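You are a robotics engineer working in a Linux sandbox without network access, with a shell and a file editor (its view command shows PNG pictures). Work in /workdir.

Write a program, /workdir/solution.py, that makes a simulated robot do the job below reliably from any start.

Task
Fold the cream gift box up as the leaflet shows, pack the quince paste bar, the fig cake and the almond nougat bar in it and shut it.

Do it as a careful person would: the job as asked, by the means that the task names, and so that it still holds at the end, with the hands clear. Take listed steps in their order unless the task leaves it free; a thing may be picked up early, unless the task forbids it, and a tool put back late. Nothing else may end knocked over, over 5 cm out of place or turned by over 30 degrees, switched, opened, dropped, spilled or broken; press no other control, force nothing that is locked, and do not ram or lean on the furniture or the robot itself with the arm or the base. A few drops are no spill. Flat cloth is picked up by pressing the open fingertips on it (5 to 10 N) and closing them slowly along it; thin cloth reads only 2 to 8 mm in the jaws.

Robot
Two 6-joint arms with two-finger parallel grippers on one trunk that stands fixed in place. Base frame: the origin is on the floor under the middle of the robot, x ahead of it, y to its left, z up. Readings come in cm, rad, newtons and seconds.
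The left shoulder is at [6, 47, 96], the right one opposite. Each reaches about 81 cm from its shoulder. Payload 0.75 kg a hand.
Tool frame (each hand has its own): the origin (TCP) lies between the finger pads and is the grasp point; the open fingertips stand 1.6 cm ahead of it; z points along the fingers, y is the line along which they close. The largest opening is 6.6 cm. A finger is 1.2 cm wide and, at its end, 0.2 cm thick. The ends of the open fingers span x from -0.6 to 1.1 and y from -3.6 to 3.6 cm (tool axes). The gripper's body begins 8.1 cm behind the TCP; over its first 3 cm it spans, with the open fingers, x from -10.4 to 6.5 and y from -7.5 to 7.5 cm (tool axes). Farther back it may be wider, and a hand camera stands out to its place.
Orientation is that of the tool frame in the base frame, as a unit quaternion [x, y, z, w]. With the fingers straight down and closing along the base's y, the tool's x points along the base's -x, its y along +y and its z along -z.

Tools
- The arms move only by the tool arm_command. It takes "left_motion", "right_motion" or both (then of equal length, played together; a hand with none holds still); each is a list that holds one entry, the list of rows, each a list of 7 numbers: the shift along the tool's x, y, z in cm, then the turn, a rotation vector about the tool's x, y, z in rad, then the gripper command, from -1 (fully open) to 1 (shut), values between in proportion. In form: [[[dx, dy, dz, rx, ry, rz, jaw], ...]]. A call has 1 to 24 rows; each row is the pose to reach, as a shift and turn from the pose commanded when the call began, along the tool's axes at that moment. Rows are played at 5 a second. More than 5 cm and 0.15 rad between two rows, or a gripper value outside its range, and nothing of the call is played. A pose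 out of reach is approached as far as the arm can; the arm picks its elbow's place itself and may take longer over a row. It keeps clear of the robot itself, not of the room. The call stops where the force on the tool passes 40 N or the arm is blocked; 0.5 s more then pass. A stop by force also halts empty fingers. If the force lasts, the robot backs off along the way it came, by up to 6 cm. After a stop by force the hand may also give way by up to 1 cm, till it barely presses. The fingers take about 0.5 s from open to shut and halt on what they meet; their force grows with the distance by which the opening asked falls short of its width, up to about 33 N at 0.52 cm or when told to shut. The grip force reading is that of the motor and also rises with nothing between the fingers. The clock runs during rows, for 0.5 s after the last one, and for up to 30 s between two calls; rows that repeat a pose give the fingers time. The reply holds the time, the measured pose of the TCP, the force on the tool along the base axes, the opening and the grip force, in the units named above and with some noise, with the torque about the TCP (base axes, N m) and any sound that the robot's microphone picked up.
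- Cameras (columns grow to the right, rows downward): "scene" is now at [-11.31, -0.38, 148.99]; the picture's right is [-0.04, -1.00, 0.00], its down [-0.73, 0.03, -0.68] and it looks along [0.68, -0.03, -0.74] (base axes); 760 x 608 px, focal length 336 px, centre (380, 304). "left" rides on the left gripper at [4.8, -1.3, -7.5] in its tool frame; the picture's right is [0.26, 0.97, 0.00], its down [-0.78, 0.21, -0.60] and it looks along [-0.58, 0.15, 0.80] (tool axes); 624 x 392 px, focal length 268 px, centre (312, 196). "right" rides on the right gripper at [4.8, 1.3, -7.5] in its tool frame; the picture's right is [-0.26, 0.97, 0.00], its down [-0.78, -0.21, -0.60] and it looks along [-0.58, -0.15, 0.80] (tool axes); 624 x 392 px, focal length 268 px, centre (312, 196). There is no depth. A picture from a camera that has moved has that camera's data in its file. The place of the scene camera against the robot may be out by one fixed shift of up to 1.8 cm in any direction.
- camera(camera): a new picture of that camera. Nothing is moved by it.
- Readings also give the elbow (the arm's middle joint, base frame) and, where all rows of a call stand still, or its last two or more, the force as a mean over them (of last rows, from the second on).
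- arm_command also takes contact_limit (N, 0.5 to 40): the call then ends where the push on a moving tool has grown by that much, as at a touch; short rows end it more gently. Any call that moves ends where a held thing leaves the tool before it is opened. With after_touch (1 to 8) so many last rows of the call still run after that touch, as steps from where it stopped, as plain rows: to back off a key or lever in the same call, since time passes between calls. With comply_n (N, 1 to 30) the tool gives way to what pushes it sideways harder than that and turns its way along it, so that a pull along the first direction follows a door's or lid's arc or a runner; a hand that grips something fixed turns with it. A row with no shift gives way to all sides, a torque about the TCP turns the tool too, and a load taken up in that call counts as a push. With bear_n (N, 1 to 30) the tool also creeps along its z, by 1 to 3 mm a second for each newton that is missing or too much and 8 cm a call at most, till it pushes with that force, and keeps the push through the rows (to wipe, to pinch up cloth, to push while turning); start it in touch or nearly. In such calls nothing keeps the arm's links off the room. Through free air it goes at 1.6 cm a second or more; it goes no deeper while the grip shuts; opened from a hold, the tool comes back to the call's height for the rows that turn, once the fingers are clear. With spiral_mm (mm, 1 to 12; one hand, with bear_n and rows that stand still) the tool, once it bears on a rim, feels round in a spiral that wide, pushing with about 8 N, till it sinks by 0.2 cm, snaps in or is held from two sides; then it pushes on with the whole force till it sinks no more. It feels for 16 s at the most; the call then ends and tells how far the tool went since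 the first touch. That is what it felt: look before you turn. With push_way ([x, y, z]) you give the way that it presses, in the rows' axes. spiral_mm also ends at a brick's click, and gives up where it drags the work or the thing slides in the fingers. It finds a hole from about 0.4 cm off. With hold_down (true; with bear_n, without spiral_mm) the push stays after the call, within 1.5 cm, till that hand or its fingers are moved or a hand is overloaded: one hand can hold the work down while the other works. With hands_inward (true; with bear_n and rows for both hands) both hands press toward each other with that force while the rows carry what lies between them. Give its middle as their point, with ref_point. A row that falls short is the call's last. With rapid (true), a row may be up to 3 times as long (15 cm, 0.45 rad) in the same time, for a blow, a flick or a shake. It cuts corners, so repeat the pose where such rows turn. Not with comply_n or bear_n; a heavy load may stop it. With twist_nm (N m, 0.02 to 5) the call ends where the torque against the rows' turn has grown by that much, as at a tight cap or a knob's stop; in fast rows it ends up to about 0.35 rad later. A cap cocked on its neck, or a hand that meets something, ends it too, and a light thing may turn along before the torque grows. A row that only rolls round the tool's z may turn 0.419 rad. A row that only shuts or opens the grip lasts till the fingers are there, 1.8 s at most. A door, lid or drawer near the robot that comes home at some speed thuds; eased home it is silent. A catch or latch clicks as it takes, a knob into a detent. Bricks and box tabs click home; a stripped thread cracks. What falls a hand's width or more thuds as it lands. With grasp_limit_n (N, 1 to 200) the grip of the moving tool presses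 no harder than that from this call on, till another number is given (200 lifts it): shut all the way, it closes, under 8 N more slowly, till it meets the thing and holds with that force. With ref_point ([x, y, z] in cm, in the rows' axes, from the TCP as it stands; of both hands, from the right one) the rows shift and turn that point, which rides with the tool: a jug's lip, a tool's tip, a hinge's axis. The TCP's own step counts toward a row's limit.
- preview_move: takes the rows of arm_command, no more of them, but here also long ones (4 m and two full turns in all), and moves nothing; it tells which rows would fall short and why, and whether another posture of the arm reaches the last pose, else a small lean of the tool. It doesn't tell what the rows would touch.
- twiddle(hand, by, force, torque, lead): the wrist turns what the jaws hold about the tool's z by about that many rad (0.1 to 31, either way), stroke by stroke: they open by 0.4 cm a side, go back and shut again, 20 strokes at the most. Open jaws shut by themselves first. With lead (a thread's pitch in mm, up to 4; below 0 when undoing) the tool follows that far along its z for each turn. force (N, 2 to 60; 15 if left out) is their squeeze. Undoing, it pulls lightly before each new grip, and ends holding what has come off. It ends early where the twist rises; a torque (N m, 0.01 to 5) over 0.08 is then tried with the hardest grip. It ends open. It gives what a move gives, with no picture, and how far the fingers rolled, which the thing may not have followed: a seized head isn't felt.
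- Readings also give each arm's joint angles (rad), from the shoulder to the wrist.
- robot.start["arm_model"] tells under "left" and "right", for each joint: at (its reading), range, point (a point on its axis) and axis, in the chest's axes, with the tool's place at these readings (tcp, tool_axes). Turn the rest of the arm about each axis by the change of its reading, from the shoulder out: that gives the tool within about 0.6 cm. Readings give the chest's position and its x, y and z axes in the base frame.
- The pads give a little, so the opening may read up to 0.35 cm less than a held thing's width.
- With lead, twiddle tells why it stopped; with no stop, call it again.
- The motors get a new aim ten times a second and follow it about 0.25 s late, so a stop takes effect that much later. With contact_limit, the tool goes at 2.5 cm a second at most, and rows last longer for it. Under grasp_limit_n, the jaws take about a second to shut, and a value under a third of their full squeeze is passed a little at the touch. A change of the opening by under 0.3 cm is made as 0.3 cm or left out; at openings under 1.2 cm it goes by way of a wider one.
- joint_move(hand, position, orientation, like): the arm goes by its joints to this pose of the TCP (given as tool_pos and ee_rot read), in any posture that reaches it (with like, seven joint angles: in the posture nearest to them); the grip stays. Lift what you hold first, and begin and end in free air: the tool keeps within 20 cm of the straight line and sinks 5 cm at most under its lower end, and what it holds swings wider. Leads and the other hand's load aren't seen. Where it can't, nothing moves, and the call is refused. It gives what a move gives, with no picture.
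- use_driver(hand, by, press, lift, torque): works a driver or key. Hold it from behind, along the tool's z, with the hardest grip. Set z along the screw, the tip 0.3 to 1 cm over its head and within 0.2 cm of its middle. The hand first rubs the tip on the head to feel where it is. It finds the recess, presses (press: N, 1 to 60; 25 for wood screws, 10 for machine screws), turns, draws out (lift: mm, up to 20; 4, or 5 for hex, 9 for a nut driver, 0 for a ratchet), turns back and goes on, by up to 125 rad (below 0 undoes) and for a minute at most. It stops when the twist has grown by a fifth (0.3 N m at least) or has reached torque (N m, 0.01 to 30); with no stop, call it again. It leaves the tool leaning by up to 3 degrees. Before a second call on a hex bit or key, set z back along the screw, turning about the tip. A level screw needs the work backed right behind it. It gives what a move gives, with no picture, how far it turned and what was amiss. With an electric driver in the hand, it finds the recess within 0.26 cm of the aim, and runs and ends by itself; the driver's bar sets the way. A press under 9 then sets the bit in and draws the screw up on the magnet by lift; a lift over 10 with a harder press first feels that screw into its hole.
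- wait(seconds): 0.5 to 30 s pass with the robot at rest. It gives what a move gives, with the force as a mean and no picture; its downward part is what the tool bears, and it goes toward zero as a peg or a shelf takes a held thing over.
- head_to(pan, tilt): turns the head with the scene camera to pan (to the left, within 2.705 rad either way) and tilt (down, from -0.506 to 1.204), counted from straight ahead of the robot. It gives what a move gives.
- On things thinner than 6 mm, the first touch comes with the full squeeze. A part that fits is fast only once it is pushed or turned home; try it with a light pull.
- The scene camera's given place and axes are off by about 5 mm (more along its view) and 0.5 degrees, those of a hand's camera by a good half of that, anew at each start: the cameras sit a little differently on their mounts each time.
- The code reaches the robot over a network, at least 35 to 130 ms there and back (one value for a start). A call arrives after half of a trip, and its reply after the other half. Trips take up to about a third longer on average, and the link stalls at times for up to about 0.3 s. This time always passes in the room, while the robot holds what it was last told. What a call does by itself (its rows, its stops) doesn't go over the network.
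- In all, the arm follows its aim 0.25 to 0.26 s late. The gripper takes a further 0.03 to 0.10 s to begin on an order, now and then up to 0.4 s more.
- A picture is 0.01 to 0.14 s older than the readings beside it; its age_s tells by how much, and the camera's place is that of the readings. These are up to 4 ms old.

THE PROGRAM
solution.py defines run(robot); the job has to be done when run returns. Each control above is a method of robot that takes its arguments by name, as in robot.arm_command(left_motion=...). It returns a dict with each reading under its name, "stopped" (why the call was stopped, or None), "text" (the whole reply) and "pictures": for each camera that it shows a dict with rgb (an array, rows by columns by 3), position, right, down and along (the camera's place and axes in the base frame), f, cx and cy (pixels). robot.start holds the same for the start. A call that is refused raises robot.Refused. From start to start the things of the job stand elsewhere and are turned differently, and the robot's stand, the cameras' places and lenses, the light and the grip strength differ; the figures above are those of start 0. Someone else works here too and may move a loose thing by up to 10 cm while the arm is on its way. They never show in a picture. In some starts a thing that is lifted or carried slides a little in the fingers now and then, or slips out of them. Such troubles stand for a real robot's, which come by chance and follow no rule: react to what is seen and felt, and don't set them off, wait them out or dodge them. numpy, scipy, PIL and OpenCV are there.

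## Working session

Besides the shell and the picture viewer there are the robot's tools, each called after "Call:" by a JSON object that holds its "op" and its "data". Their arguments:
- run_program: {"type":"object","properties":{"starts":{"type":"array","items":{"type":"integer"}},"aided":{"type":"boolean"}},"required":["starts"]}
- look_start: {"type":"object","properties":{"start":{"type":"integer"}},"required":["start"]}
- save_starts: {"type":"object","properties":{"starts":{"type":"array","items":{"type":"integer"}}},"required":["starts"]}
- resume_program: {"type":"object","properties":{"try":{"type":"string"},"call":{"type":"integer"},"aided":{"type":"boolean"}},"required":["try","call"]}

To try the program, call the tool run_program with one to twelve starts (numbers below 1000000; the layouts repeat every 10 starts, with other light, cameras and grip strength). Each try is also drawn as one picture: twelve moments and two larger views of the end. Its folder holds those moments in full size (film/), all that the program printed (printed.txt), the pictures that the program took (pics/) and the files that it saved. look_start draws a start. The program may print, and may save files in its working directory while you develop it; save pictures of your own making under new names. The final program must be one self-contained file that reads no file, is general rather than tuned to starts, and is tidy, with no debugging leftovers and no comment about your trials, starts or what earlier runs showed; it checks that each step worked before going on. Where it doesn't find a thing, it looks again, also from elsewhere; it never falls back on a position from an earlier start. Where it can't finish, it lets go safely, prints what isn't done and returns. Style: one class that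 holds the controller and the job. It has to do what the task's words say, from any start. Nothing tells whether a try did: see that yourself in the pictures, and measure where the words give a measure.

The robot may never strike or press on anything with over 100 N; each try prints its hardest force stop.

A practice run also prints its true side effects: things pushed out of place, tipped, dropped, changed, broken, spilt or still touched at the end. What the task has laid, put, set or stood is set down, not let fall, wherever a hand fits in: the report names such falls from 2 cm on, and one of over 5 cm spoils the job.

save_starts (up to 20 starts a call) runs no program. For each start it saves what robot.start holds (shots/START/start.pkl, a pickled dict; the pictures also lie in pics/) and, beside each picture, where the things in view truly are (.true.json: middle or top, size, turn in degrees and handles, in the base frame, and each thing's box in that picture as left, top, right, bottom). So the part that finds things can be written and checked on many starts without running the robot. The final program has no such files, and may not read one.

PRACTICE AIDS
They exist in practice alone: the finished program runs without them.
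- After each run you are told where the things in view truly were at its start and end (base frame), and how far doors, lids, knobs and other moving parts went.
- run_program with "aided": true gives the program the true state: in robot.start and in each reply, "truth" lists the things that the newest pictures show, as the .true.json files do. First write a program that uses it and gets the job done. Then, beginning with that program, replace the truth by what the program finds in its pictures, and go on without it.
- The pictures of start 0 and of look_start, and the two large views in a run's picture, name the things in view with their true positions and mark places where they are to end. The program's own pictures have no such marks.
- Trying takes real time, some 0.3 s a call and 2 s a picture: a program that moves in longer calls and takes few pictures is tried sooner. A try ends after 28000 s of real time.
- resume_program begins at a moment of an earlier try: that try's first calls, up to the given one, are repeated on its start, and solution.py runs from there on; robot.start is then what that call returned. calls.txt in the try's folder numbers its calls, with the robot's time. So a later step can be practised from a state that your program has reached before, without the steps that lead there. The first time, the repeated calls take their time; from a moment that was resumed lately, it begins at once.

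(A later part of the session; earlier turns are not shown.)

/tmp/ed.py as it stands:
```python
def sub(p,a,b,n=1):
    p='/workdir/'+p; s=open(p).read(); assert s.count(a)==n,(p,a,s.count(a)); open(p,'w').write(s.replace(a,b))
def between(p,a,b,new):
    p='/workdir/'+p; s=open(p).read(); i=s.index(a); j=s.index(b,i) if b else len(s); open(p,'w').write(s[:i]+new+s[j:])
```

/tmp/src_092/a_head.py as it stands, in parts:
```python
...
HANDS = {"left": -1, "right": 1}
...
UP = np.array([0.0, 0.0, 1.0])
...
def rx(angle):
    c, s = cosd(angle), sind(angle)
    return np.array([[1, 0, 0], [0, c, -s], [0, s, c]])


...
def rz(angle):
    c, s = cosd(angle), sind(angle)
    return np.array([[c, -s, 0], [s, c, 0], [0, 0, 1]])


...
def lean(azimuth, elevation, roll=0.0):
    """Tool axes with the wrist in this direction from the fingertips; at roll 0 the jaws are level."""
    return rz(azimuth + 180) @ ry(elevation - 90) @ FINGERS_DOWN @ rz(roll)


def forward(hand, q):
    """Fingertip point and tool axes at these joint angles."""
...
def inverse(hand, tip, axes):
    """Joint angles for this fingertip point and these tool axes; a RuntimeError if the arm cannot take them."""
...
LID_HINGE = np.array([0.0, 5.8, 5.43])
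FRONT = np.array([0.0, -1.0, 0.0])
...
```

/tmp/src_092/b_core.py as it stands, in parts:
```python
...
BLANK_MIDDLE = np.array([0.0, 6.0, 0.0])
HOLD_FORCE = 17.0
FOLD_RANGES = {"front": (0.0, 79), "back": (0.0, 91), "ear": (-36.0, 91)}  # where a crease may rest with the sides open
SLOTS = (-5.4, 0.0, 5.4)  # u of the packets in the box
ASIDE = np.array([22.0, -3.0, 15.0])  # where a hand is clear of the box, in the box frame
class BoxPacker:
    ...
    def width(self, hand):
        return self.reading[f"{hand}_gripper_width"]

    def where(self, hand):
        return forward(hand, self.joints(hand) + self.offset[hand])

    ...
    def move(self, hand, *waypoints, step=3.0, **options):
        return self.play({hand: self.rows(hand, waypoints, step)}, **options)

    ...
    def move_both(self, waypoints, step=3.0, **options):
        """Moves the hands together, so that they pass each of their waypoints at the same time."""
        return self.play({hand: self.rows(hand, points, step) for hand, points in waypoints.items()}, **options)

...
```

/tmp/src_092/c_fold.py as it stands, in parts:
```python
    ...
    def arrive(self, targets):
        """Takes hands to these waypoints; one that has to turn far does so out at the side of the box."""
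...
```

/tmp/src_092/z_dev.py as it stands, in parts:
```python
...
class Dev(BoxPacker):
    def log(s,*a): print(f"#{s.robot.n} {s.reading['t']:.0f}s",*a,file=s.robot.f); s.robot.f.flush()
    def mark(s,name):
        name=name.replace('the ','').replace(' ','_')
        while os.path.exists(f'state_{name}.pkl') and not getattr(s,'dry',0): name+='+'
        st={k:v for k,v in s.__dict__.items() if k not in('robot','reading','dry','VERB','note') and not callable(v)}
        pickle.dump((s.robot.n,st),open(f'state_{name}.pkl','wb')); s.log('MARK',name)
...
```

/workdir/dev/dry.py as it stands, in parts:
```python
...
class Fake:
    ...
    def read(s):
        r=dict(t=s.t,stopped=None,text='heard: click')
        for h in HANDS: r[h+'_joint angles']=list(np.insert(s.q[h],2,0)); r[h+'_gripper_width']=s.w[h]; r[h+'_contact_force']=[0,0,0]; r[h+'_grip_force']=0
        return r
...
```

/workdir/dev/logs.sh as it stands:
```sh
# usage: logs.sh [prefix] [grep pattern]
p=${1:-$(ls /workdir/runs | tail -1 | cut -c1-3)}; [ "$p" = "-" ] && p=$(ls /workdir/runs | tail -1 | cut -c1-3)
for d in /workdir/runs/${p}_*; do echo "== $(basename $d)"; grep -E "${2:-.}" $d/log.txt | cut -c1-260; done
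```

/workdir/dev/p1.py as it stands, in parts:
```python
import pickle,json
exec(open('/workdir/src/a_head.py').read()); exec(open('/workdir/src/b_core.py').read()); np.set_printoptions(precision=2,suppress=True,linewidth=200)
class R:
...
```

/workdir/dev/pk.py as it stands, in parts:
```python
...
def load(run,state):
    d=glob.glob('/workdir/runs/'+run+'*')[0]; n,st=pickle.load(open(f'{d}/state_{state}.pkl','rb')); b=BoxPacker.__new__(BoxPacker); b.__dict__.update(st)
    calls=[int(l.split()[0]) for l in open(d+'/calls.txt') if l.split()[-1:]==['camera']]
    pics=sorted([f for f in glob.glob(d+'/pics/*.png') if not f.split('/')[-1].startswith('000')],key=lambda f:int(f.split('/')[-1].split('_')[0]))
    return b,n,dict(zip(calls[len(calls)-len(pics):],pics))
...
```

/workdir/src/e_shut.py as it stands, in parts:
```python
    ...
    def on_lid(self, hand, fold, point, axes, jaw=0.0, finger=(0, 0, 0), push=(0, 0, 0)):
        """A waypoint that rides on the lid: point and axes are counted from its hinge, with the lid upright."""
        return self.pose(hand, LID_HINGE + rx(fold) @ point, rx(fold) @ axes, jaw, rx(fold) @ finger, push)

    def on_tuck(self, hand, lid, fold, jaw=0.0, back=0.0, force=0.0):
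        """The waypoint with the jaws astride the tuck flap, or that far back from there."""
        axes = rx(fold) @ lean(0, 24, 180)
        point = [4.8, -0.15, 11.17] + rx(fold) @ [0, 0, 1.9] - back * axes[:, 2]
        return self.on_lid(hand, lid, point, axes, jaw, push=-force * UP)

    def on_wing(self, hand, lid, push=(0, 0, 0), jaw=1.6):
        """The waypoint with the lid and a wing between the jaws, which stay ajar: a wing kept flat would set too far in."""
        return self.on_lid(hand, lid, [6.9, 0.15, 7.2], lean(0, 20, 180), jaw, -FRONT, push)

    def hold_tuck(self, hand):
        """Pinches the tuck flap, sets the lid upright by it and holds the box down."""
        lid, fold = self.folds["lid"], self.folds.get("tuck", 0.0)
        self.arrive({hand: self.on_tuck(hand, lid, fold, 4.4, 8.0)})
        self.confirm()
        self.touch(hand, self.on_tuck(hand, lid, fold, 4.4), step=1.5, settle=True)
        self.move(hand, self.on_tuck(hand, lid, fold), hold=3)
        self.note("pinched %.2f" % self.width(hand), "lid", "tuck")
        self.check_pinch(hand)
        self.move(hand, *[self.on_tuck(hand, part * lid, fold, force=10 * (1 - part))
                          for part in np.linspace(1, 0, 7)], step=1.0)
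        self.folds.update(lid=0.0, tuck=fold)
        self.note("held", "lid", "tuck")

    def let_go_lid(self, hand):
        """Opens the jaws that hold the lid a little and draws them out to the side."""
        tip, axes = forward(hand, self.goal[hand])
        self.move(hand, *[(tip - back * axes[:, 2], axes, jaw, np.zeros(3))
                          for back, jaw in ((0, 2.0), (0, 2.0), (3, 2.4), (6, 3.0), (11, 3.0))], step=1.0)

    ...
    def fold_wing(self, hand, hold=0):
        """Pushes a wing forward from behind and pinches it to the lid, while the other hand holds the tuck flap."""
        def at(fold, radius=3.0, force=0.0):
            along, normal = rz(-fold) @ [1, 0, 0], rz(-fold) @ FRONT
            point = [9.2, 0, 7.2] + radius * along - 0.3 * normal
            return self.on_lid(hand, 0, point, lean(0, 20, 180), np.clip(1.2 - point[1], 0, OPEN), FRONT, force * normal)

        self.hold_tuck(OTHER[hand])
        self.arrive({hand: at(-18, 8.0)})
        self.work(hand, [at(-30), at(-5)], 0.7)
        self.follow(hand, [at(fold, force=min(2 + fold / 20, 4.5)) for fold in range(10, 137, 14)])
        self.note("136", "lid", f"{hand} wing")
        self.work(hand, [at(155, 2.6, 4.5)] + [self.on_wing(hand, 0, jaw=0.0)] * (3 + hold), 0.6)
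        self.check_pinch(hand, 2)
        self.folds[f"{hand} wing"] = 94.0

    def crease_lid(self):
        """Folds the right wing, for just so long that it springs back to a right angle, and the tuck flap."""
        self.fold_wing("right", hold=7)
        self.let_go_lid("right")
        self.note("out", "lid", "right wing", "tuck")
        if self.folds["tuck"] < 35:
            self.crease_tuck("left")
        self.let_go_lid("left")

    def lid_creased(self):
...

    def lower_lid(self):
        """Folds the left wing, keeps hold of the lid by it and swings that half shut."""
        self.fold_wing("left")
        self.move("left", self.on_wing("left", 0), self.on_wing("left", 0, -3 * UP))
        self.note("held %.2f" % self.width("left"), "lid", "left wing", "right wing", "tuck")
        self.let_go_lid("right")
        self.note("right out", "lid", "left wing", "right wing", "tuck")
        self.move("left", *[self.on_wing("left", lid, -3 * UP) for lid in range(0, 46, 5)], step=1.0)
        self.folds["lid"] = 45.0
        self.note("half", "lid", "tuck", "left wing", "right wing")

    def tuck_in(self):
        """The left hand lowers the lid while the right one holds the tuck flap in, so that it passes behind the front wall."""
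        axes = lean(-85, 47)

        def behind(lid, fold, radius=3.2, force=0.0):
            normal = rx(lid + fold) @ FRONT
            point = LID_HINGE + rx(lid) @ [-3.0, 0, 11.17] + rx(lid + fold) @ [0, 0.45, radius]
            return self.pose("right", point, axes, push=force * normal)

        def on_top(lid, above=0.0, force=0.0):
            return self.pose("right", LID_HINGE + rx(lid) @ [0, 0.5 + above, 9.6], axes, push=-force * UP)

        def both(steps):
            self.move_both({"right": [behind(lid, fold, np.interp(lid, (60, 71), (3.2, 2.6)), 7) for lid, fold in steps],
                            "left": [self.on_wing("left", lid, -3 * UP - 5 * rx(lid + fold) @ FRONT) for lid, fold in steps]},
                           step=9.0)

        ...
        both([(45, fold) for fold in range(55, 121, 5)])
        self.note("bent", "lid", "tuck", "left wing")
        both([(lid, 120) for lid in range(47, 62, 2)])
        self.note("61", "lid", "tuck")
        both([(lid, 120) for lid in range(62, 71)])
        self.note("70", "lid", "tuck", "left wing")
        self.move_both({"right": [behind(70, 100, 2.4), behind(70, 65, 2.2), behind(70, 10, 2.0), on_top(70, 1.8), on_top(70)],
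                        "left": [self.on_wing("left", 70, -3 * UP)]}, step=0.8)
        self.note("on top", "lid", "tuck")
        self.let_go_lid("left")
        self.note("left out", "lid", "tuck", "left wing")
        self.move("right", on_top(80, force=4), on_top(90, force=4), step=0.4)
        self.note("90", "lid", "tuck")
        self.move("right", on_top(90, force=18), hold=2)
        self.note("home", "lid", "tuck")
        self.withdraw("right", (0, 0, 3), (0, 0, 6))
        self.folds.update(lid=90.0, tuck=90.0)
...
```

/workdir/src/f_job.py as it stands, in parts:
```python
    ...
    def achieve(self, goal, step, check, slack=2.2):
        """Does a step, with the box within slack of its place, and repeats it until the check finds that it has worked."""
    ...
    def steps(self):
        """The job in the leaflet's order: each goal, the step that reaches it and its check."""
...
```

Call:
{"op": "resume_program", "data": {"try": "084_start37", "call": 488, "aided": true}}

```text
start 37: the program ran to its end; ended at 906 s after 107 calls; force stops 0; side effects: none; picture: runs/094_start37/film.png
truly, at the start (base frame, cm): cream gift box middle [37.3, -10.1, 74.1], turned -60.0 degrees; quince paste bar middle [36.7, 33.9, 75.0], turned -105.0 degrees; cream gift box inside top [37.7, -9.9, 74.3], turned -60.0 degrees; fig cake middle [46.9, 31.6, 75.0], turned 27.0 degrees; almond nougat bar middle [30.0, -37.4, 75.0], turned -171.0 degrees; cream gift box front wall middle [30.1, -14.3, 74.1], turned to 0.0 degrees (shut 90.0, open 0.0); cream gift box right front ear middle [36.4, -25.0, 74.1], turned to -0.0 degrees (shut 90.0, open 0.0); cream gift box left front ear middle [23.9, -3.4, 74.1], turned to -0.0 degrees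 (shut 90.0, open 0.0); cream gift box back wall middle [44.6, -5.8, 74.1], turned to -0.0 degrees (shut 90.0, open 0.0); cream gift box right outer wall middle [43.8, -21.3, 74.1], turned to -0.0 degrees (shut 90.0, open 0.0); cream gift box left outer wall middle [30.8, 1.2, 74.1], turned to -0.0 degrees (shut 90.0, open 0.0); cream gift box left inner wall middle [27.8, 6.3, 74.1], turned to 0.0 degrees (shut 90.0, open 0.0); cream gift box right wall top middle [45.3, -23.9, 74.1], turned to 0.0 degrees (shut 90.0, open 0.0); cream gift box left wall top middle [29.3, 3.8, 74.1], turned to 0.0 degrees (shut 90.0, open 0.0); cream gift box right back ear middle [50.7, -16.7, 74.1], turned to 0.0 degrees (shut 90.0, open 0.0); cream gift box left back ear middle [38.2, 4.9, 74.1], turned to 0.0 degrees (shut 90.0, open 0.0)
truly, at the end (base frame, cm): cream gift box middle [39.9, -0.4, 74.1], turned -78.0 degrees; quince paste bar middle [38.5, 5.0, 75.3], turned -172.0 degrees; cream gift box inside top [40.3, -0.3, 74.3], turned -78.0 degrees; fig cake middle [39.1, 0.0, 75.3], turned 9.0 degrees; almond nougat bar middle [39.7, -5.7, 75.3], turned -170.0 degrees; cream gift box left lid wing middle [38.6, 8.6, 82.8], turned to 93.8 degrees (shut 90.0, open 0.0); cream gift box left wall top middle [37.8, 9.4, 79.4], turned to 93.4 degrees (shut 90.0, open 0.0); cream gift box right lid wing middle [42.4, -9.1, 82.8], turned to 95.2 degrees (shut 90.0, open 0.0); cream gift box left outer wall middle [37.8, 9.8, 76.8], turned to 89.5 degrees (shut 90.0, open 0.0); cream gift box right wall top middle [42.0, -10.2, 79.4], turned to 92.8 degrees (shut 90.0, open 0.0); cream gift box left inner wall middle [37.9, 9.1, 76.8], turned to 85.8 degrees (shut 90.0, open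 0.0); cream gift box right outer wall middle [42.1, -10.5, 76.8], turned to 89.5 degrees (shut 90.0, open 0.0); cream gift box right inner wall middle [41.9, -9.8, 76.8], turned to 86.4 degrees (shut 90.0, open 0.0); cream gift box tuck flap middle [36.6, -1.1, 87.4], turned to 73.4 degrees (shut 90.0, open 0.0); cream gift box lid middle [42.1, 0.1, 83.8], turned to 37.7 degrees (shut 90.0, open 0.0); cream gift box front wall middle [34.3, -1.6, 76.8], turned to 90.9 degrees (shut 90.0, open 0.0)
truly, parts that move: cream gift box front wall turns from 90 (shut) to 0 (open) degrees: 0 at the start, 0 to 91.5 on the way, 90.9 at the end; cream gift box right front ear turns from 90 (shut) to 0 (open) degrees: -0 at the start, -0 to 89.5 on the way, 89.5 at the end; cream gift box left front ear turns from 90 (shut) to 0 (open) degrees: -0 at the start, -0 to 90 on the way, 89.5 at the end; cream gift box back wall turns from 90 (shut) to 0 (open) degrees: -0 at the start, -0 to 91.5 on the way, 91.5 at the end; cream gift box right outer wall turns from 90 (shut) to 0 (open) degrees: -0 at the start, -0 to 89.5 on the way, 89.5 at the end; cream gift box left outer wall turns from 90 (shut) to 0 (open) degrees: -0 at the start, -0 to 90.5 on the way, 89.5 at the end; cream gift box left inner wall turns from 90 (shut) to 0 (open) degrees: 0 at the start, 0 to 85.8 on the way, 85.8 at the end; cream gift box right wall top turns from 90 (shut) to 0 (open) degrees: 0 at the start, 0 to 92.9 on the way, 92.8 at the end
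```

```bash
cd /workdir && sh dev/logs.sh -
```

```text
== 094_start37
#494 744s    INSPECT at [36.8 -0.7] err [-0.44 -0.35] -0.9 front:88/90 back:88/? lid:6/3
#502 757s    pinched 0.18 lid:6 tuck:0 box [37.2, -0.3, 74.1] -91.0 F [-2 -4  2] [0 0 0]
#504 759s    held lid:1 tuck:0 box [37.2, -0.3, 74.2] -91.0 F [-3 -5 12] [0 0 0]
#520 783s    136 lid:1 Rwing:145 box [36.9, -0.2, 74.2] -93.0 F [-4 -1 11] [ 6 -6  3]
#523 789s    out lid:2 Rwing:95 tuck:0 box [37.3, -0.4, 74.1] -91.0 F [ 0  0 11] [-3  7 -5]
#526 800s    creased lid:6 tuck:45 Rwing:95 box [37.9, -0.4, 74.1] -93.0 F [ 0 -1  2] [-1  4 -4]
#534 813s    INSPECT at [37.5 -0.8] err [-0.38 -0.43] -0.9 front:88/? back:88/? lid:10/? tuck:48/45
#534 813s MARK creasing_lid's_flaps
#542 827s    pinched 0.19 lid:7 tuck:52 box [37.9, -0.4, 74.1] -93.0 F [ 1  3 -1] [3 0 3]
#544 829s    held lid:1 tuck:49 box [37.9, -0.4, 74.2] -93.0 F [ 1  3 -1] [ 3 -5  9]
#560 853s    136 lid:1 Lwing:147 box [37.7, -0.4, 74.2] -92.0 F [-5 -7  3] [ 4  0 10]
#563 856s    held 1.63 lid:1 Lwing:154 Rwing:95 tuck:49 box [37.9, -0.3, 74.2] -92.0 F [ 1  6 -5] [ 0  0 10]
#565 859s    right out lid:2 Lwing:153 Rwing:95 tuck:55 box [38.0, -0.3, 74.1] -93.0 F [0 4 0] [-4  5 -4]
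#567 862s    half lid:33 tuck:55 Lwing:158 Rwing:95 box [37.2, -0.3, 74.1] -89.0 F [0 2 7] [-5  3 -5]
#567 862s MARK half
#572 873s    touch lid:35 tuck:70 box [37.2, -0.3, 74.1] -89.0 F [-1  1  5] [-2  0  4]
#574 876s    bent lid:38 tuck:133 Lwing:153 box [37.2, -0.6, 74.1] -88.0 F [0 3 4] [11 -8  3]
#576 879s    61 lid:56 tuck:135 box [38.5, -0.3, 74.1] -80.0 F [0 5 6] [ 0 -4  2]
#578 882s    70 lid:60 tuck:134 Lwing:155 box [38.8, -0.2, 74.1] -78.0 F [-6 -1 16] [ 0 -2  2]
#580 886s    on top lid:66 tuck:78 box [39.0, -0.3, 74.1] -78.0 F [-4 -3 12] [ 0 -3  7]
#582 889s    left out lid:67 tuck:78 Lwing:94 box [39.1, -0.3, 74.1] -78.0 F [ 1  3 -7] [ 0 -2  4]
#584 891s    90 lid:85 tuck:65 box [39.6, -0.4, 74.1] -78.0 F [ 1  2 -7] [ 2 -3  7]
#586 893s    home lid:85 tuck:64 box [39.6, -0.4, 74.1] -78.0 F [ 2  1 -6] [-1 -3 14]
#588 896s    free lid:38 tuck:73 Lwing:94 Rwing:95 box [39.9, -0.4, 74.1] -78.0 F [ 0  1 -5] [-1  0 -5]
#595 905s    INSPECT at [39.3 -0.6] err [-0.57 -0.17] -1.0 front:88/91 back:88/? lid:41/38 tuck:69/73
#595 905s MARK shutting_lid
```

```bash
cd /workdir && cat > /tmp/e.py <<'EOF'
exec(open('/tmp/ed.py').read())
p='src/e_shut.py'
sub(p,'[6.9, 0.15, 7.2], lean(0, 20, 180), jaw','[6.6, 0.15, 8.2], lean(9 * jaw, 20, 180), jaw')
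sub(p,'point = [9.2, 0, 7.2] + radius','point = [9.2, 0, 8.2] + radius')
sub(p,'at(155, 2.6, 4.5)','at(155, 2.8, 4.5)')
sub(p,'''        self.let_go_lid("right")
        self.note("right out", "lid", "left wing", "right wing", "tuck")
        self.move("left", *[self.on_wing("left", lid, -3 * UP) for lid in range(0, 46, 5)], step=1.0)
        self.folds["lid"] = 45.0
        self.note("half", "lid", "tuck", "left wing", "right wing")
''','''        self.move_both({"left": [self.on_wing("left", lid, -3 * UP) for lid in range(0, 46, 3)],
                        "right": [self.on_tuck("right", lid, self.folds["tuck"], force=10 - lid / 6) for lid in range(0, 46, 3)]})
        self.folds["lid"] = 45.0
        self.note("half", "lid", "tuck", "left wing", "right wing")
        self.let_go_lid("right")
        self.note("right out", "lid", "left wing", "right wing", "tuck")
''')
sub(p,'rx(lid) @ [-3.0, 0, 11.17]','rx(lid) @ [-6.0, 0, 11.17]')
EOF
python3 /tmp/e.py; cat > dev/shut2.py <<'EOF'
def script(b):
    b.ready=True; n0=b.note
    def note(tag,*a,**k):
        n0(tag,*a,**k); B=rz(-b.yaw); b.log('        err',{h[0]:(B@(b.where(h)[0]-forward(h,b.goal[h])[0])).round(1).tolist() for h in HANDS})
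    b.note=note
    for st in b.steps()[-1:]:
        b.achieve(st[0],st[1],(lambda c=st[2]: c() or 1))
EOF
python3 dev/mk.py dev/shut2.py 094_start37 "creasing_lid's_flaps"; FAR=62.5 sh dev/d.sh | cut -c1-250
```

```text
094_start37 call 534
dry ok, calls 88 time 89
hold_tuck/touch R.f-|right wing:0.2
fold_wing/hold_tuck R.f+|tuck:-0.7 R.f-|tuck:-0.8 R.f-|lid:0.5 R.f+|lid:0.6
lower_lid/fold_wing R.f+|tuck:-0.7 R.f-|tuck:0.3 L.f+|left wing:-0.3 L.f-|left wing:-0.5 L.f-|lid:-0.5 L.f-|tuck:0.6 L.f+|lid:0.1
fold_wing/follow R.f+|tuck:-0.7 R.f-|tuck:0.3 L.f+|left wing:0.5 L.f-|left wing:0.5 L.f-|lid:0.5
shut/lower_lid L.f+|left wing:-0.6 L.f-|lid:-0.5 L.f-|left wing:-0.7 L.f-|tuck:0.2 L.f+|lid:0.7 L.f+|tuck:0.8 R.f+|tuck:-0.5 R.f-|tuck:0.8
lower_lid/let_go_lid R.f+|tuck:0.3 R.f-|right wing:0.7 R.body|platform:0.1 JOINT|right:pitch1.39,tw2.85,roll1.67,sh0.65
shut/tuck_in R.f-|tuck:-1.1 R.f+|tuck:-1.1 L.f-|left wing:-0.6 L.f+|left wing:-0.2 L.f+|left outer:0.7 L.f+|left top:0.8 R.f-|front:0.8 R.f+|front:0.8
tuck_in/both L.f+|left wing:-0.6 R.f+|tuck:-0.9 R.f-|tuck:-1.0 L.f-|lid:-0.5 L.f-|left wing:-0.7 L.f-|tuck:0.2
tuck_in/let_go_lid L.f-|left wing:-0.7 L.f+|left wing:-0.0 L.f+|left top:0.6 L.f+|left outer:0.6 L.f+|left inner:0.7
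tuck_in/withdraw R.f-|tuck:-1.0 R.f+|tuck:-0.9
```

```bash
cd /workdir && cat > /tmp/e.py <<'EOF'
exec(open('/tmp/ed.py').read())
p='src/e_shut.py'
between(p,'''        tip, axes = forward(hand, self.goal[hand])
        self.move(hand, *[(tip - back''','    def crease_tuck','''        tip, outward = forward(hand, self.goal[hand])[0], rz(self.yaw) @ [HANDS[hand], 0, 0]
        self.move(hand, *[(tip + way * outward, None, jaw, np.zeros(3))
                          for way, jaw in ((0, 2.0), (0, 2.0), (3, 2.4), (6, 3.0), (10, 3.0))], step=1.0)

''')
EOF
python3 /tmp/e.py; python3 dev/mk.py dev/shut2.py 094_start37 "creasing_lid's_flaps"; FAR=62.5 sh dev/d.sh | cut -c1-250 | grep -E "JOINT|platf|table|leaf|R\.[a-z0-9+-]*:|dry|ROW|FAIL|PRINT"
```

```text
094_start37 call 534
dry ok, calls 88 time 89
lower_lid/let_go_lid R.f+|tuck:0.3 R.f-|right wing:0.7 JOINT|right:pitch1.39,tw2.85,roll1.61,sh0.65
```

Call:
{"op": "resume_program", "data": {"try": "094_start37", "call": 534, "aided": true}}

```text
start 37: the program ran to its end; ended at 873 s after 38 calls; force stops 0; side effects: none; picture: runs/095_start37/film.png
truly, at the start (base frame, cm): cream gift box middle [37.3, -10.1, 74.1], turned -60.0 degrees; quince paste bar middle [36.7, 33.9, 75.0], turned -105.0 degrees; cream gift box inside top [37.7, -9.9, 74.3], turned -60.0 degrees; fig cake middle [46.9, 31.6, 75.0], turned 27.0 degrees; almond nougat bar middle [30.0, -37.4, 75.0], turned -171.0 degrees; cream gift box front wall middle [30.1, -14.3, 74.1], turned to 0.0 degrees (shut 90.0, open 0.0); cream gift box right front ear middle [36.4, -25.0, 74.1], turned to -0.0 degrees (shut 90.0, open 0.0); cream gift box left front ear middle [23.9, -3.4, 74.1], turned to -0.0 degrees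 (shut 90.0, open 0.0); cream gift box back wall middle [44.6, -5.8, 74.1], turned to -0.0 degrees (shut 90.0, open 0.0); cream gift box right outer wall middle [43.8, -21.3, 74.1], turned to -0.0 degrees (shut 90.0, open 0.0); cream gift box left outer wall middle [30.8, 1.2, 74.1], turned to -0.0 degrees (shut 90.0, open 0.0); cream gift box left inner wall middle [27.8, 6.3, 74.1], turned to 0.0 degrees (shut 90.0, open 0.0); cream gift box right wall top middle [45.3, -23.9, 74.1], turned to 0.0 degrees (shut 90.0, open 0.0); cream gift box left wall top middle [29.3, 3.8, 74.1], turned to 0.0 degrees (shut 90.0, open 0.0); cream gift box right back ear middle [50.7, -16.7, 74.1], turned to 0.0 degrees (shut 90.0, open 0.0); cream gift box left back ear middle [38.2, 4.9, 74.1], turned to 0.0 degrees (shut 90.0, open 0.0)
truly, at the end (base frame, cm): cream gift box middle [38.0, -0.3, 74.1], turned -93.0 degrees; quince paste bar middle [38.3, 5.1, 75.3], turned 176.0 degrees; cream gift box inside top [38.4, -0.3, 74.3], turned -93.0 degrees; fig cake middle [38.1, 0.2, 75.3], turned -3.0 degrees; almond nougat bar middle [37.6, -5.4, 75.3], turned 178.0 degrees; cream gift box left lid wing middle [41.9, 8.6, 85.0], turned to 91.2 degrees (shut 90.0, open 0.0); cream gift box right lid wing middle [41.0, -9.7, 85.0], turned to 89.7 degrees (shut 90.0, open 0.0); cream gift box left wall top middle [38.6, 9.7, 79.4], turned to 93.6 degrees (shut 90.0, open 0.0); cream gift box right wall top middle [37.5, -10.3, 79.4], turned to 92.9 degrees (shut 90.0, open 0.0); cream gift box left outer wall middle [38.6, 10.0, 76.8], turned to 89.5 degrees (shut 90.0, open 0.0); cream gift box left front ear middle [35.4, 9.8, 76.6], turned to 89.5 degrees (shut 90.0, open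 0.0); cream gift box right outer wall middle [37.5, -10.7, 76.8], turned to 89.5 degrees (shut 90.0, open 0.0); cream gift box right front ear middle [34.3, -10.1, 76.6], turned to 89.5 degrees (shut 90.0, open 0.0); cream gift box left inner wall middle [38.5, 9.3, 76.8], turned to 85.7 degrees (shut 90.0, open 0.0); cream gift box right inner wall middle [37.5, -9.9, 76.8], turned to 86.4 degrees (shut 90.0, open 0.0); cream gift box left back ear middle [41.8, 9.5, 76.7], turned to 89.5 degrees (shut 90.0, open 0.0)
truly, parts that move: cream gift box front wall turns from 90 (shut) to 0 (open) degrees: 0 at the start, 0 to 90.5 on the way, 90.5 at the end; cream gift box right front ear turns from 90 (shut) to 0 (open) degrees: -0 at the start, -0 to 89.5 on the way, 89.5 at the end; cream gift box left front ear turns from 90 (shut) to 0 (open) degrees: -0 at the start, -0 to 89.5 on the way, 89.5 at the end; cream gift box back wall turns from 90 (shut) to 0 (open) degrees: -0 at the start, -0 to 90 on the way, 88.9 at the end; cream gift box right outer wall turns from 90 (shut) to 0 (open) degrees: -0 at the start, -0 to 89.5 on the way, 89.5 at the end; cream gift box left outer wall turns from 90 (shut) to 0 (open) degrees: -0 at the start, -0 to 89.5 on the way, 89.5 at the end; cream gift box left inner wall turns from 90 (shut) to 0 (open) degrees: 0 at the start, 0 to 85.7 on the way, 85.7 at the end; cream gift box right wall top turns from 90 (shut) to 0 (open) degrees: 0 at the start, 0 to 92.9 on the way, 92.9 at the end
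```

```bash
cd /workdir && sh dev/logs.sh -
```

```text
== 095_start37
#542 825s    pinched 0.19 lid:6 tuck:53 box [37.9, -0.3, 74.1] -93.0 F [ 2  3 -1] [3 0 3]
#542 825s         err {'l': [-0.0, 0.0, 0.2], 'r': [-0.1, 0.5, 0.2]}
#544 827s    held lid:0 tuck:50 box [37.9, -0.4, 74.2] -93.0 F [ 2  2 -1] [ 3 -4 11]
#544 827s         err {'l': [-0.0, 0.0, 0.2], 'r': [-0.0, -0.0, 0.1]}
#560 852s    136 lid:0 Lwing:146 box [37.8, -0.4, 74.2] -92.0 F [-6 -7  3] [2 1 9]
#560 852s         err {'l': [-0.3, 0.5, 0.0], 'r': [-0.1, 0.1, 0.0]}
#563 855s    held 1.47 lid:1 Lwing:156 Rwing:95 tuck:50 box [38.0, -0.3, 74.1] -93.0 F [ 0 -1  4] [ 1  0 11]
#563 855s         err {'l': [-0.0, 0.3, -0.1], 'r': [-0.0, 0.2, 0.1]}
#563 855s PRINT shutting the lid: a joint of the right arm is at its limit
#572 872s    INSPECT at [37.6 -0.9] err [-0.43 -0.58] -0.2 front:88/? back:88/? lid:8/6 tuck:51/50
#572 872s MARK shutting_lid
```

```bash
cd /workdir && cat > /tmp/t.py <<'EOF'
import glob
exec(open('/workdir/src/a_head.py').read())
def q(hand,lid,fold,o,yaw,el=24):
    axes=rx(fold)@lean(0,el,180); p=LID_HINGE+rx(lid)@([4.8,-0.15,11.17]+rx(fold)@[0,0,1.9]); axes=rx(lid)@axes
    flip=rz(yaw)@np.diag([HANDS[hand],1,1.]); 
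    tip=o+flip@p; A=flip@axes@np.diag([1,HANDS[hand],1.])
    try: return inverse(hand,tip,A)[3:].round(2)
    except RuntimeError as e: return 'lim'
for lid,fold in ((0,0),(0,50),(0,90),(0,126),(45,20),(45,30),(45,40),(45,50),(30,50)):
    print(lid,fold,[str(q('right',lid,fold,np.array([x,0,73.9]),yaw)) for x,yaw in ((35,-90),(37.5,-90),(37.5,-97),(37.5,-83),(40,-90))])
EOF
python3 /tmp/t.py; python3 -c "
import pickle
s=pickle.load(open('/workdir/shots/7/start.pkl','rb'))
for j in s['arm_model']['right']['joints'] if 'joints' in s['arm_model']['right'] else []: print(j['range'])
print(list(s['arm_model']['right']))"
```

```text
0 0 ['[1.59 0.88 0.98]', '[1.53 0.9  1.04]', '[1.69 0.79 0.95]', '[1.41 1.02 1.11]', '[1.48 0.93 1.1 ]']
0 50 ['[ 2.37  0.8  -0.47]', '[ 2.29  0.79 -0.41]', '[ 2.55  0.75 -0.57]', '[ 2.06  0.85 -0.27]', '[ 2.21  0.78 -0.34]']
0 90 ['[ 2.7  1.2 -1.4]', '[ 2.64  1.17 -1.36]', '[ 2.86  1.18 -1.46]', '[ 2.44  1.17 -1.25]', '[ 2.58  1.14 -1.31]']
0 126 ['[ 2.64  1.54 -2.01]', '[ 2.59  1.5  -1.97]', '[ 2.77  1.53 -2.05]', '[ 2.43  1.49 -1.87]', '[ 2.55  1.46 -1.92]']
45 20 ['[ 2.83  1.09 -1.07]', '[ 2.75  1.07 -1.03]', 'lim', '[ 2.5   1.08 -0.94]', '[ 2.67  1.04 -0.99]']
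45 30 ['[ 2.89  1.22 -1.27]', '[ 2.81  1.18 -1.24]', 'lim', '[ 2.56  1.19 -1.15]', '[ 2.74  1.15 -1.2 ]']
45 40 ['[ 2.92  1.34 -1.45]', '[ 2.84  1.3  -1.42]', 'lim', '[ 2.6   1.3  -1.35]', '[ 2.78  1.27 -1.39]']
45 50 ['[ 2.92  1.46 -1.62]', '[ 2.85  1.42 -1.59]', 'lim', '[ 2.62  1.41 -1.54]', '[ 2.79  1.38 -1.57]']
30 50 ['[ 2.83  1.2  -1.32]', '[ 2.76  1.16 -1.28]', 'lim', '[ 2.52  1.17 -1.18]', '[ 2.69  1.13 -1.24]']
['at', 'range', 'point', 'axis', 'slides', 'tcp', 'tool_axes']
```

```bash
cd /workdir && cat > /tmp/e.py <<'EOF'
exec(open('/tmp/ed.py').read())
p='src/e_shut.py'
between(p,'''        self.move_both({"left": [self.on_wing("left", lid, -3 * UP) for''','    def tuck_in','''        self.let_go_lid("right")
        self.note("right out", "lid", "left wing", "right wing", "tuck")
        self.mark("held")
        for first in (0, 15, 30):
            self.move("left", *[self.on_wing("left", lid, -5 * UP) for lid in range(first + 3, first + 16, 3)], step=1.0)
            self.note("half", "lid", "tuck", "left wing", "right wing")
        self.folds["lid"] = 45.0

''')
sub(p,'self.on_wing("left", 0, -3 * UP))','self.on_wing("left", 0, -5 * UP))')
EOF
python3 /tmp/e.py; python3 dev/mk.py dev/shut2.py 094_start37 "creasing_lid's_flaps"; python3 -c "
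import pickle
s=pickle.load(open('/workdir/shots/7/start.pkl','rb'))
print(s['arm_model']['right']['range'])"
```

```text
094_start37 call 534
[[-3.05433, 3.05433], [-1.81514, 1.22173], [0.0, 0.0], [0.03491, 3.10669], [-3.05433, 3.05433], [-1.8326, 2.19911], [-3.05433, 3.05433]]
```

Call:
{"op": "resume_program", "data": {"try": "094_start37", "call": 534, "aided": true}}

```text
start 37: the program ran to its end; ended at 906 s after 65 calls; force stops 0; side effects: none; picture: runs/096_start37/film.png
truly, at the start (base frame, cm): cream gift box middle [37.3, -10.1, 74.1], turned -60.0 degrees; quince paste bar middle [36.7, 33.9, 75.0], turned -105.0 degrees; cream gift box inside top [37.7, -9.9, 74.3], turned -60.0 degrees; fig cake middle [46.9, 31.6, 75.0], turned 27.0 degrees; almond nougat bar middle [30.0, -37.4, 75.0], turned -171.0 degrees; cream gift box front wall middle [30.1, -14.3, 74.1], turned to 0.0 degrees (shut 90.0, open 0.0); cream gift box right front ear middle [36.4, -25.0, 74.1], turned to -0.0 degrees (shut 90.0, open 0.0); cream gift box left front ear middle [23.9, -3.4, 74.1], turned to -0.0 degrees (shut 90.0, open 0.0); cream gift box back wall middle [44.6, -5.8, 74.1], turned to -0.0 degrees (shut 90.0, open 0.0); cream gift box right outer wall middle [43.8, -21.3, 74.1], turned to -0.0 degrees (shut 90.0, open 0.0); cream gift box left outer wall middle [30.8, 1.2, 74.1], turned to -0.0 degrees (shut 90.0, open 0.0); cream gift box left inner wall middle [27.8, 6.3, 74.1], turned to 0.0 degrees (shut 90.0, open 0.0); cream gift box right wall top middle [45.3, -23.9, 74.1], turned to 0.0 degrees (shut 90.0, open 0.0); cream gift box left wall top middle [29.3, 3.8, 74.1], turned to 0.0 degrees (shut 90.0, open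 0.0); cream gift box right back ear middle [50.7, -16.7, 74.1], turned to 0.0 degrees (shut 90.0, open 0.0); cream gift box left back ear middle [38.2, 4.9, 74.1], turned to 0.0 degrees (shut 90.0, open 0.0)
truly, at the end (base frame, cm): cream gift box right wall top middle [37.3, -10.7, 79.4], turned to 92.8 degrees (shut 90.0, open 0.0); cream gift box left wall top middle [36.9, 9.4, 79.4], turned to 93.5 degrees (shut 90.0, open 0.0); cream gift box right outer wall middle [37.3, -11.0, 76.8], turned to 89.5 degrees (shut 90.0, open 0.0); cream gift box left outer wall middle [36.9, 9.7, 76.8], turned to 89.5 degrees (shut 90.0, open 0.0); cream gift box right inner wall middle [37.3, -10.3, 76.8], turned to 86.4 degrees (shut 90.0, open 0.0); cream gift box right lid wing middle [37.2, -9.7, 77.3], turned to 95.2 degrees (shut 90.0, open 0.0); cream gift box left inner wall middle [36.9, 9.0, 76.8], turned to 85.7 degrees (shut 90.0, open 0.0); cream gift box left lid wing middle [36.9, 8.4, 77.3], turned to 95.9 degrees (shut 90.0, open 0.0); cream gift box lid middle [37.1, -0.6, 79.2], turned to 90.9 degrees (shut 90.0, open 0.0); cream gift box front wall middle [31.3, -0.7, 76.8], turned to 89.0 degrees (shut 90.0, open 0.0); cream gift box tuck flap middle [31.6, -0.7, 76.7], turned to 88.7 degrees (shut 90.0, open 0.0); cream gift box back wall middle [42.8, -0.5, 76.8], turned to 91.4 degrees (shut 90.0, open 0.0)
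truly, parts that move: cream gift box front wall turns from 90 (shut) to 0 (open) degrees: 0 at the start, 0 to 90.5 on the way, 89 at the end; cream gift box right front ear turns from 90 (shut) to 0 (open) degrees: -0 at the start, -0 to 89.5 on the way, 89.5 at the end; cream gift box left front ear turns from 90 (shut) to 0 (open) degrees: -0 at the start, -0 to 89.5 on the way, 89.5 at the end; cream gift box back wall turns from 90 (shut) to 0 (open) degrees: -0 at the start, -0 to 91.5 on the way, 91.4 at the end; cream gift box right outer wall turns from 90 (shut) to 0 (open) degrees: -0 at the start, -0 to 89.5 on the way, 89.5 at the end; cream gift box left outer wall turns from 90 (shut) to 0 (open) degrees: -0 at the start, -0 to 89.5 on the way, 89.5 at the end; cream gift box left inner wall turns from 90 (shut) to 0 (open) degrees: 0 at the start, 0 to 85.7 on the way, 85.7 at the end; cream gift box right wall top turns from 90 (shut) to 0 (open) degrees: 0 at the start, 0 to 92.9 on the way, 92.8 at the end
```

```bash
cd /workdir && sh dev/logs.sh - | paste - - | sed 's/#[0-9]* [0-9]*s  *err/err/' | cut -c1-230
```

```text
== 096_start37	#542 825s    pinched 0.19 lid:6 tuck:53 box [37.9, -0.3, 74.1] -93.0 F [ 2  3 -1] [ 5 -2  1]
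err {'l': [-0.0, 0.0, 0.2], 'r': [-0.0, 0.5, 0.2]}	#544 827s    held lid:0 tuck:50 box [37.9, -0.3, 74.2] -93.0 F [ 2  3 -2] [ 4 -4 10]
err {'l': [-0.0, 0.0, 0.2], 'r': [-0.0, -0.0, 0.1]}	#560 851s    136 lid:0 Lwing:147 box [37.8, -0.3, 74.2] -92.0 F [-5 -7  3] [2 3 9]
err {'l': [-0.2, 0.5, 0.1], 'r': [-0.1, 0.2, 0.1]}	#563 855s    held 1.34 lid:0 Lwing:152 Rwing:95 tuck:51 box [38.0, -0.3, 74.2] -93.0 F [ 0 -3  4] [ 2  0 12]
err {'l': [-0.3, 0.4, -0.4], 'r': [-0.0, 0.2, 0.1]}	#565 858s    right out lid:2 Lwing:154 Rwing:95 tuck:52 box [38.1, -0.3, 74.1] -93.0 F [0 1 3] [-3  6 -6]
err {'l': [-0.3, 0.1, -0.8], 'r': [-0.2, -0.0, 0.2]}	#565 858s MARK held
#567 860s    half lid:9 tuck:52 Lwing:152 Rwing:95 box [37.5, -0.4, 74.1] -91.0 F [ 2  9 -5] [-3  4 -5]	err {'l': [-0.6, 0.1, -1.0], 'r': [-0.2, -0.1, 0.2]}
#569 861s    half lid:16 tuck:52 Lwing:155 Rwing:95 box [36.9, -0.4, 74.1] -89.0 F [ 2  7 -2] [-4  5 -5]	err {'l': [-0.6, 0.4, -0.4], 'r': [-0.2, -0.1, 0.1]}
#571 863s    half lid:29 tuck:52 Lwing:156 Rwing:95 box [36.8, -0.4, 74.1] -89.0 F [0 5 1] [-3  5 -4]	err {'l': [-0.6, 0.5, 0.2], 'r': [-0.2, -0.1, 0.2]}
#571 863s MARK half	#576 874s    touch lid:28 tuck:82 box [36.7, -0.2, 74.1] -88.0 F [0 3 0] [-1 -1  4]
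err {'l': [-0.7, 0.5, 0.1], 'r': [-0.2, -0.4, -0.1]}	#578 877s    bent lid:31 tuck:137 Lwing:157 box [36.7, -0.8, 74.1] -88.0 F [ 0  7 -1] [11 -8  2]
err {'l': [-0.1, -0.0, 0.3], 'r': [0.2, 0.2, -0.3]}	#580 880s    61 lid:51 tuck:151 box [36.8, -0.8, 74.1] -88.0 F [1 5 7] [ 0 -5  1]
err {'l': [0.1, -0.3, 0.1], 'r': [0.5, 1.0, -0.2]}	#582 882s    70 lid:60 tuck:142 Lwing:162 box [37.0, -0.8, 74.1] -89.0 F [ 0  5 12] [ 5 -5  0]
err {'l': [0.1, -0.0, 0.4], 'r': [0.5, 0.7, -0.6]}	#584 887s    on top lid:66 tuck:103 box [37.1, -0.7, 74.1] -89.0 F [2 0 4] [-1  1  3]
err {'l': [-0.0, -0.2, -0.2], 'r': [0.0, 0.2, 0.1]}	#586 890s    left out lid:66 tuck:103 Lwing:96 box [37.1, -0.6, 74.1] -89.0 F [ 1  4 -7] [0 0 4]
err {'l': [0.1, -0.0, 0.2], 'r': [-0.0, 0.2, 0.1]}	#588 892s    90 lid:90 tuck:90 box [37.1, -0.6, 74.1] -89.0 F [ 1  1 -5] [-1  0  6]
err {'l': [0.1, -0.0, 0.2], 'r': [0.3, 0.3, -0.4]}	#590 894s    home lid:91 tuck:89 box [37.1, -0.6, 74.1] -89.0 F [ 2  2 -5] [-4  2 18]
err {'l': [0.1, -0.0, 0.3], 'r': [0.3, 0.2, -0.5]}	#592 896s    free lid:91 tuck:89 Lwing:96 Rwing:95 box [37.1, -0.6, 74.1] -89.0 F [ 0  2 -4] [-1  0 -5]
err {'l': [0.1, -0.0, 0.3], 'r': [0.1, 0.1, -0.3]}	#599 906s    INSPECT at [36.3 -0.9] err [-0.82 -0.27] -0.4 front:88/89 back:88/91 lid:92/91 tuck:84/89
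#599 906s MARK shutting_lid	
```

```bash
cd /workdir && cat > /tmp/e.py <<'EOF'
exec(open('/tmp/ed.py').read())
p='src/e_shut.py'
sub(p,'axes = rx(fold) @ lean(0, 24, 180)','axes = rx(fold) @ lean(0, 10 if f"{hand} wing" in self.folds else 24, 180)')
between(p,'    def on_wing(self','    def hold_tuck','''    def on_wing(self, hand, lid, jaw, push=(0, 0, 0)):
        """The waypoint with the lid and a wing that is folded against it between the jaws."""
        return self.on_lid(hand, lid, [6.5, -0.15 - 0.3 * jaw, 7.5], lean(0, 20, 180), jaw, push=push)

''')
sub(p,'point = [9.2, 0, 8.2] + radius','point = [9.2, 0, 7.5] + radius')
sub(p,'self.on_wing(hand, 0, jaw=0.0)','self.on_wing(hand, 0, 0.0)')
between(p,'    def lower_lid','    def tuck_in','''    def lower_lid(self):
        """Folds the left wing and swings the lid half shut, where the left hand is left holding it loosely."""
        self.fold_wing("left")
        lids = range(0, 46, 3)
        self.move_both({"left": [self.on_wing("left", lid, AJAR) for lid in lids],
                        "right": [self.on_tuck("right", lid, self.folds["tuck"], force=10 - lid / 5) for lid in lids]})
        self.folds["lid"] = 45.0
        self.note("half %.2f" % self.width("left"), "lid", "tuck", "left wing", "right wing")
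        self.let_go_lid("right")
        self.note("right out", "lid", "left wing", "right wing", "tuck")

''')
between(p,'        def both(steps):','        self.note("on top"','''        steps = [(45, 60, AJAR), (45, 70, AJAR), (45, 80, AJAR), (45, 90, 0), (45, 100, 0), (46, 110, 0),
                 *[(lid, 120, 0) for lid in range(48, 73, 3)], (72, 120, AJAR)]
        self.arrive({"right": behind(45, 15, 5.5)})
        self.move("right", behind(45, 30, 3.6), behind(45, 50), step=0.8)
        self.note("touch", "lid", "tuck")
        self.move_both({"right": [behind(lid, fold, np.interp(lid, (60, 71), (3.2, 2.6)), min(fold / 12 - 3, 7)) for lid, fold, _ in steps],
                        "left": [self.on_wing("left", lid, jaw, (fold - 50) / 14 * (-UP - rx(lid + fold) @ FRONT) * (0.4 if jaw else 1))
                                 for lid, fold, jaw in steps]}, step=9.0)
        self.note("72", "lid", "tuck", "left wing")
        self.move_both({"right": [behind(72, 100, 2.4), behind(72, 65, 2.2), behind(72, 10, 2.0), on_top(72, 1.8), on_top(72)],
                        "left": [self.on_wing("left", 72, AJAR, -2 * UP)]}, step=0.8)
''')
sub(p,'rx(lid) @ [-6.0, 0, 11.17]','rx(lid) @ [-4.0, 0, 11.17]')
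sub('src/b_core.py','HOLD_FORCE = 17.0\n','HOLD_FORCE = 17.0\nAJAR = 1.5  # jaws that hold a wing to the lid without pressing it flat, which would set it too far in\n')
EOF
python3 /tmp/e.py; python3 dev/mk.py dev/shut2.py 094_start37 "creasing_lid's_flaps"; FAR=62.5 sh dev/d.sh | cut -c1-250; sed -i 's/el=24/el=10/' /tmp/t.py; python3 /tmp/t.py
```

```text
094_start37 call 534
dry ok, calls 75 time 81
hold_tuck/touch R.f-|right wing:-0.5
fold_wing/hold_tuck R.f+|tuck:-0.7 R.f-|tuck:-0.8 R.f-|right wing:0.2 R.f-|lid:-0.1 R.f+|lid:0.5
lower_lid/fold_wing R.f+|tuck:-0.7 R.f-|tuck:0.3 R.f-|right wing:0.4 L.f+|left wing:-0.3 L.f-|left wing:-0.8 L.f-|lid:-0.7 L.f+|lid:0.4
fold_wing/follow R.f+|tuck:-0.7 R.f-|tuck:0.3 R.f-|right wing:0.4 L.f+|left wing:0.4 L.f-|left wing:0.5 L.f-|lid:0.6
shut/lower_lid L.f-|left wing:-0.7 L.f+|left wing:-0.7 R.f+|tuck:-0.6 L.f-|lid:-0.5 R.f-|right wing:0.4 R.f-|tuck:0.8
lower_lid/let_go_lid R.f-|right wing:0.0 R.f+|tuck:0.3
shut/tuck_in R.f-|tuck:-1.1 R.f+|tuck:-1.0 L.f+|left wing:-0.7 L.f-|lid:-0.7 L.f-|left wing:-0.7 L.f+|lid:0.3 L.f+|left outer:-0.4 L.f+|left top:-0.4 L.f+|left inner:-0.3 L.f+|left front ear:0.1 L.rail|table:0.2
tuck_in/let_go_lid L.f+|left top:-0.6 L.f+|left outer:-0.6 L.f-|left wing:-0.6 L.f+|left inner:-0.4 L.f+|left front ear:-0.1 L.rail|table:0.2
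tuck_in/withdraw L.rail|table:0.2 R.f-|tuck:-1.0 R.f+|tuck:-0.9
0 0 ['[1.88 1.09 0.69]', '[1.83 1.09 0.75]', '[2.   1.02 0.63]', '[1.69 1.18 0.85]', '[1.78 1.1  0.81]']
0 50 ['[ 2.16  1.09 -0.4 ]', '[ 2.1   1.08 -0.34]', '[ 2.3   1.04 -0.46]', '[ 1.93  1.14 -0.22]', '[ 2.05  1.08 -0.28]']
0 90 ['[ 2.3   1.24 -1.22]', '[ 2.25  1.22 -1.17]', '[ 2.44  1.2  -1.28]', '[ 2.08  1.25 -1.05]', '[ 2.2   1.2  -1.11]']
0 126 ['[ 2.3   1.38 -1.87]', '[ 2.26  1.36 -1.82]', '[ 2.43  1.35 -1.92]', '[ 2.1   1.37 -1.7 ]', '[ 2.22  1.33 -1.76]']
45 20 ['[ 2.45  1.26 -0.95]', '[ 2.38  1.23 -0.9 ]', '[ 2.62  1.22 -0.98]', '[ 2.17  1.25 -0.8 ]', '[ 2.32  1.21 -0.85]']
45 30 ['[ 2.48  1.31 -1.14]', '[ 2.41  1.28 -1.1 ]', '[ 2.64  1.27 -1.18]', '[ 2.2   1.29 -1.01]', '[ 2.35  1.25 -1.05]']
45 40 ['[ 2.5   1.35 -1.34]', '[ 2.43  1.32 -1.29]', '[ 2.66  1.32 -1.37]', '[ 2.22  1.33 -1.2 ]', '[ 2.38  1.3  -1.24]']
45 50 ['[ 2.5   1.4  -1.52]', '[ 2.44  1.37 -1.48]', '[ 2.67  1.38 -1.55]', '[ 2.23  1.37 -1.39]', '[ 2.39  1.34 -1.43]']
30 50 ['[ 2.42  1.27 -1.17]', '[ 2.36  1.24 -1.12]', '[ 2.58  1.23 -1.21]', '[ 2.16  1.27 -1.02]', '[ 2.3   1.22 -1.07]']
```

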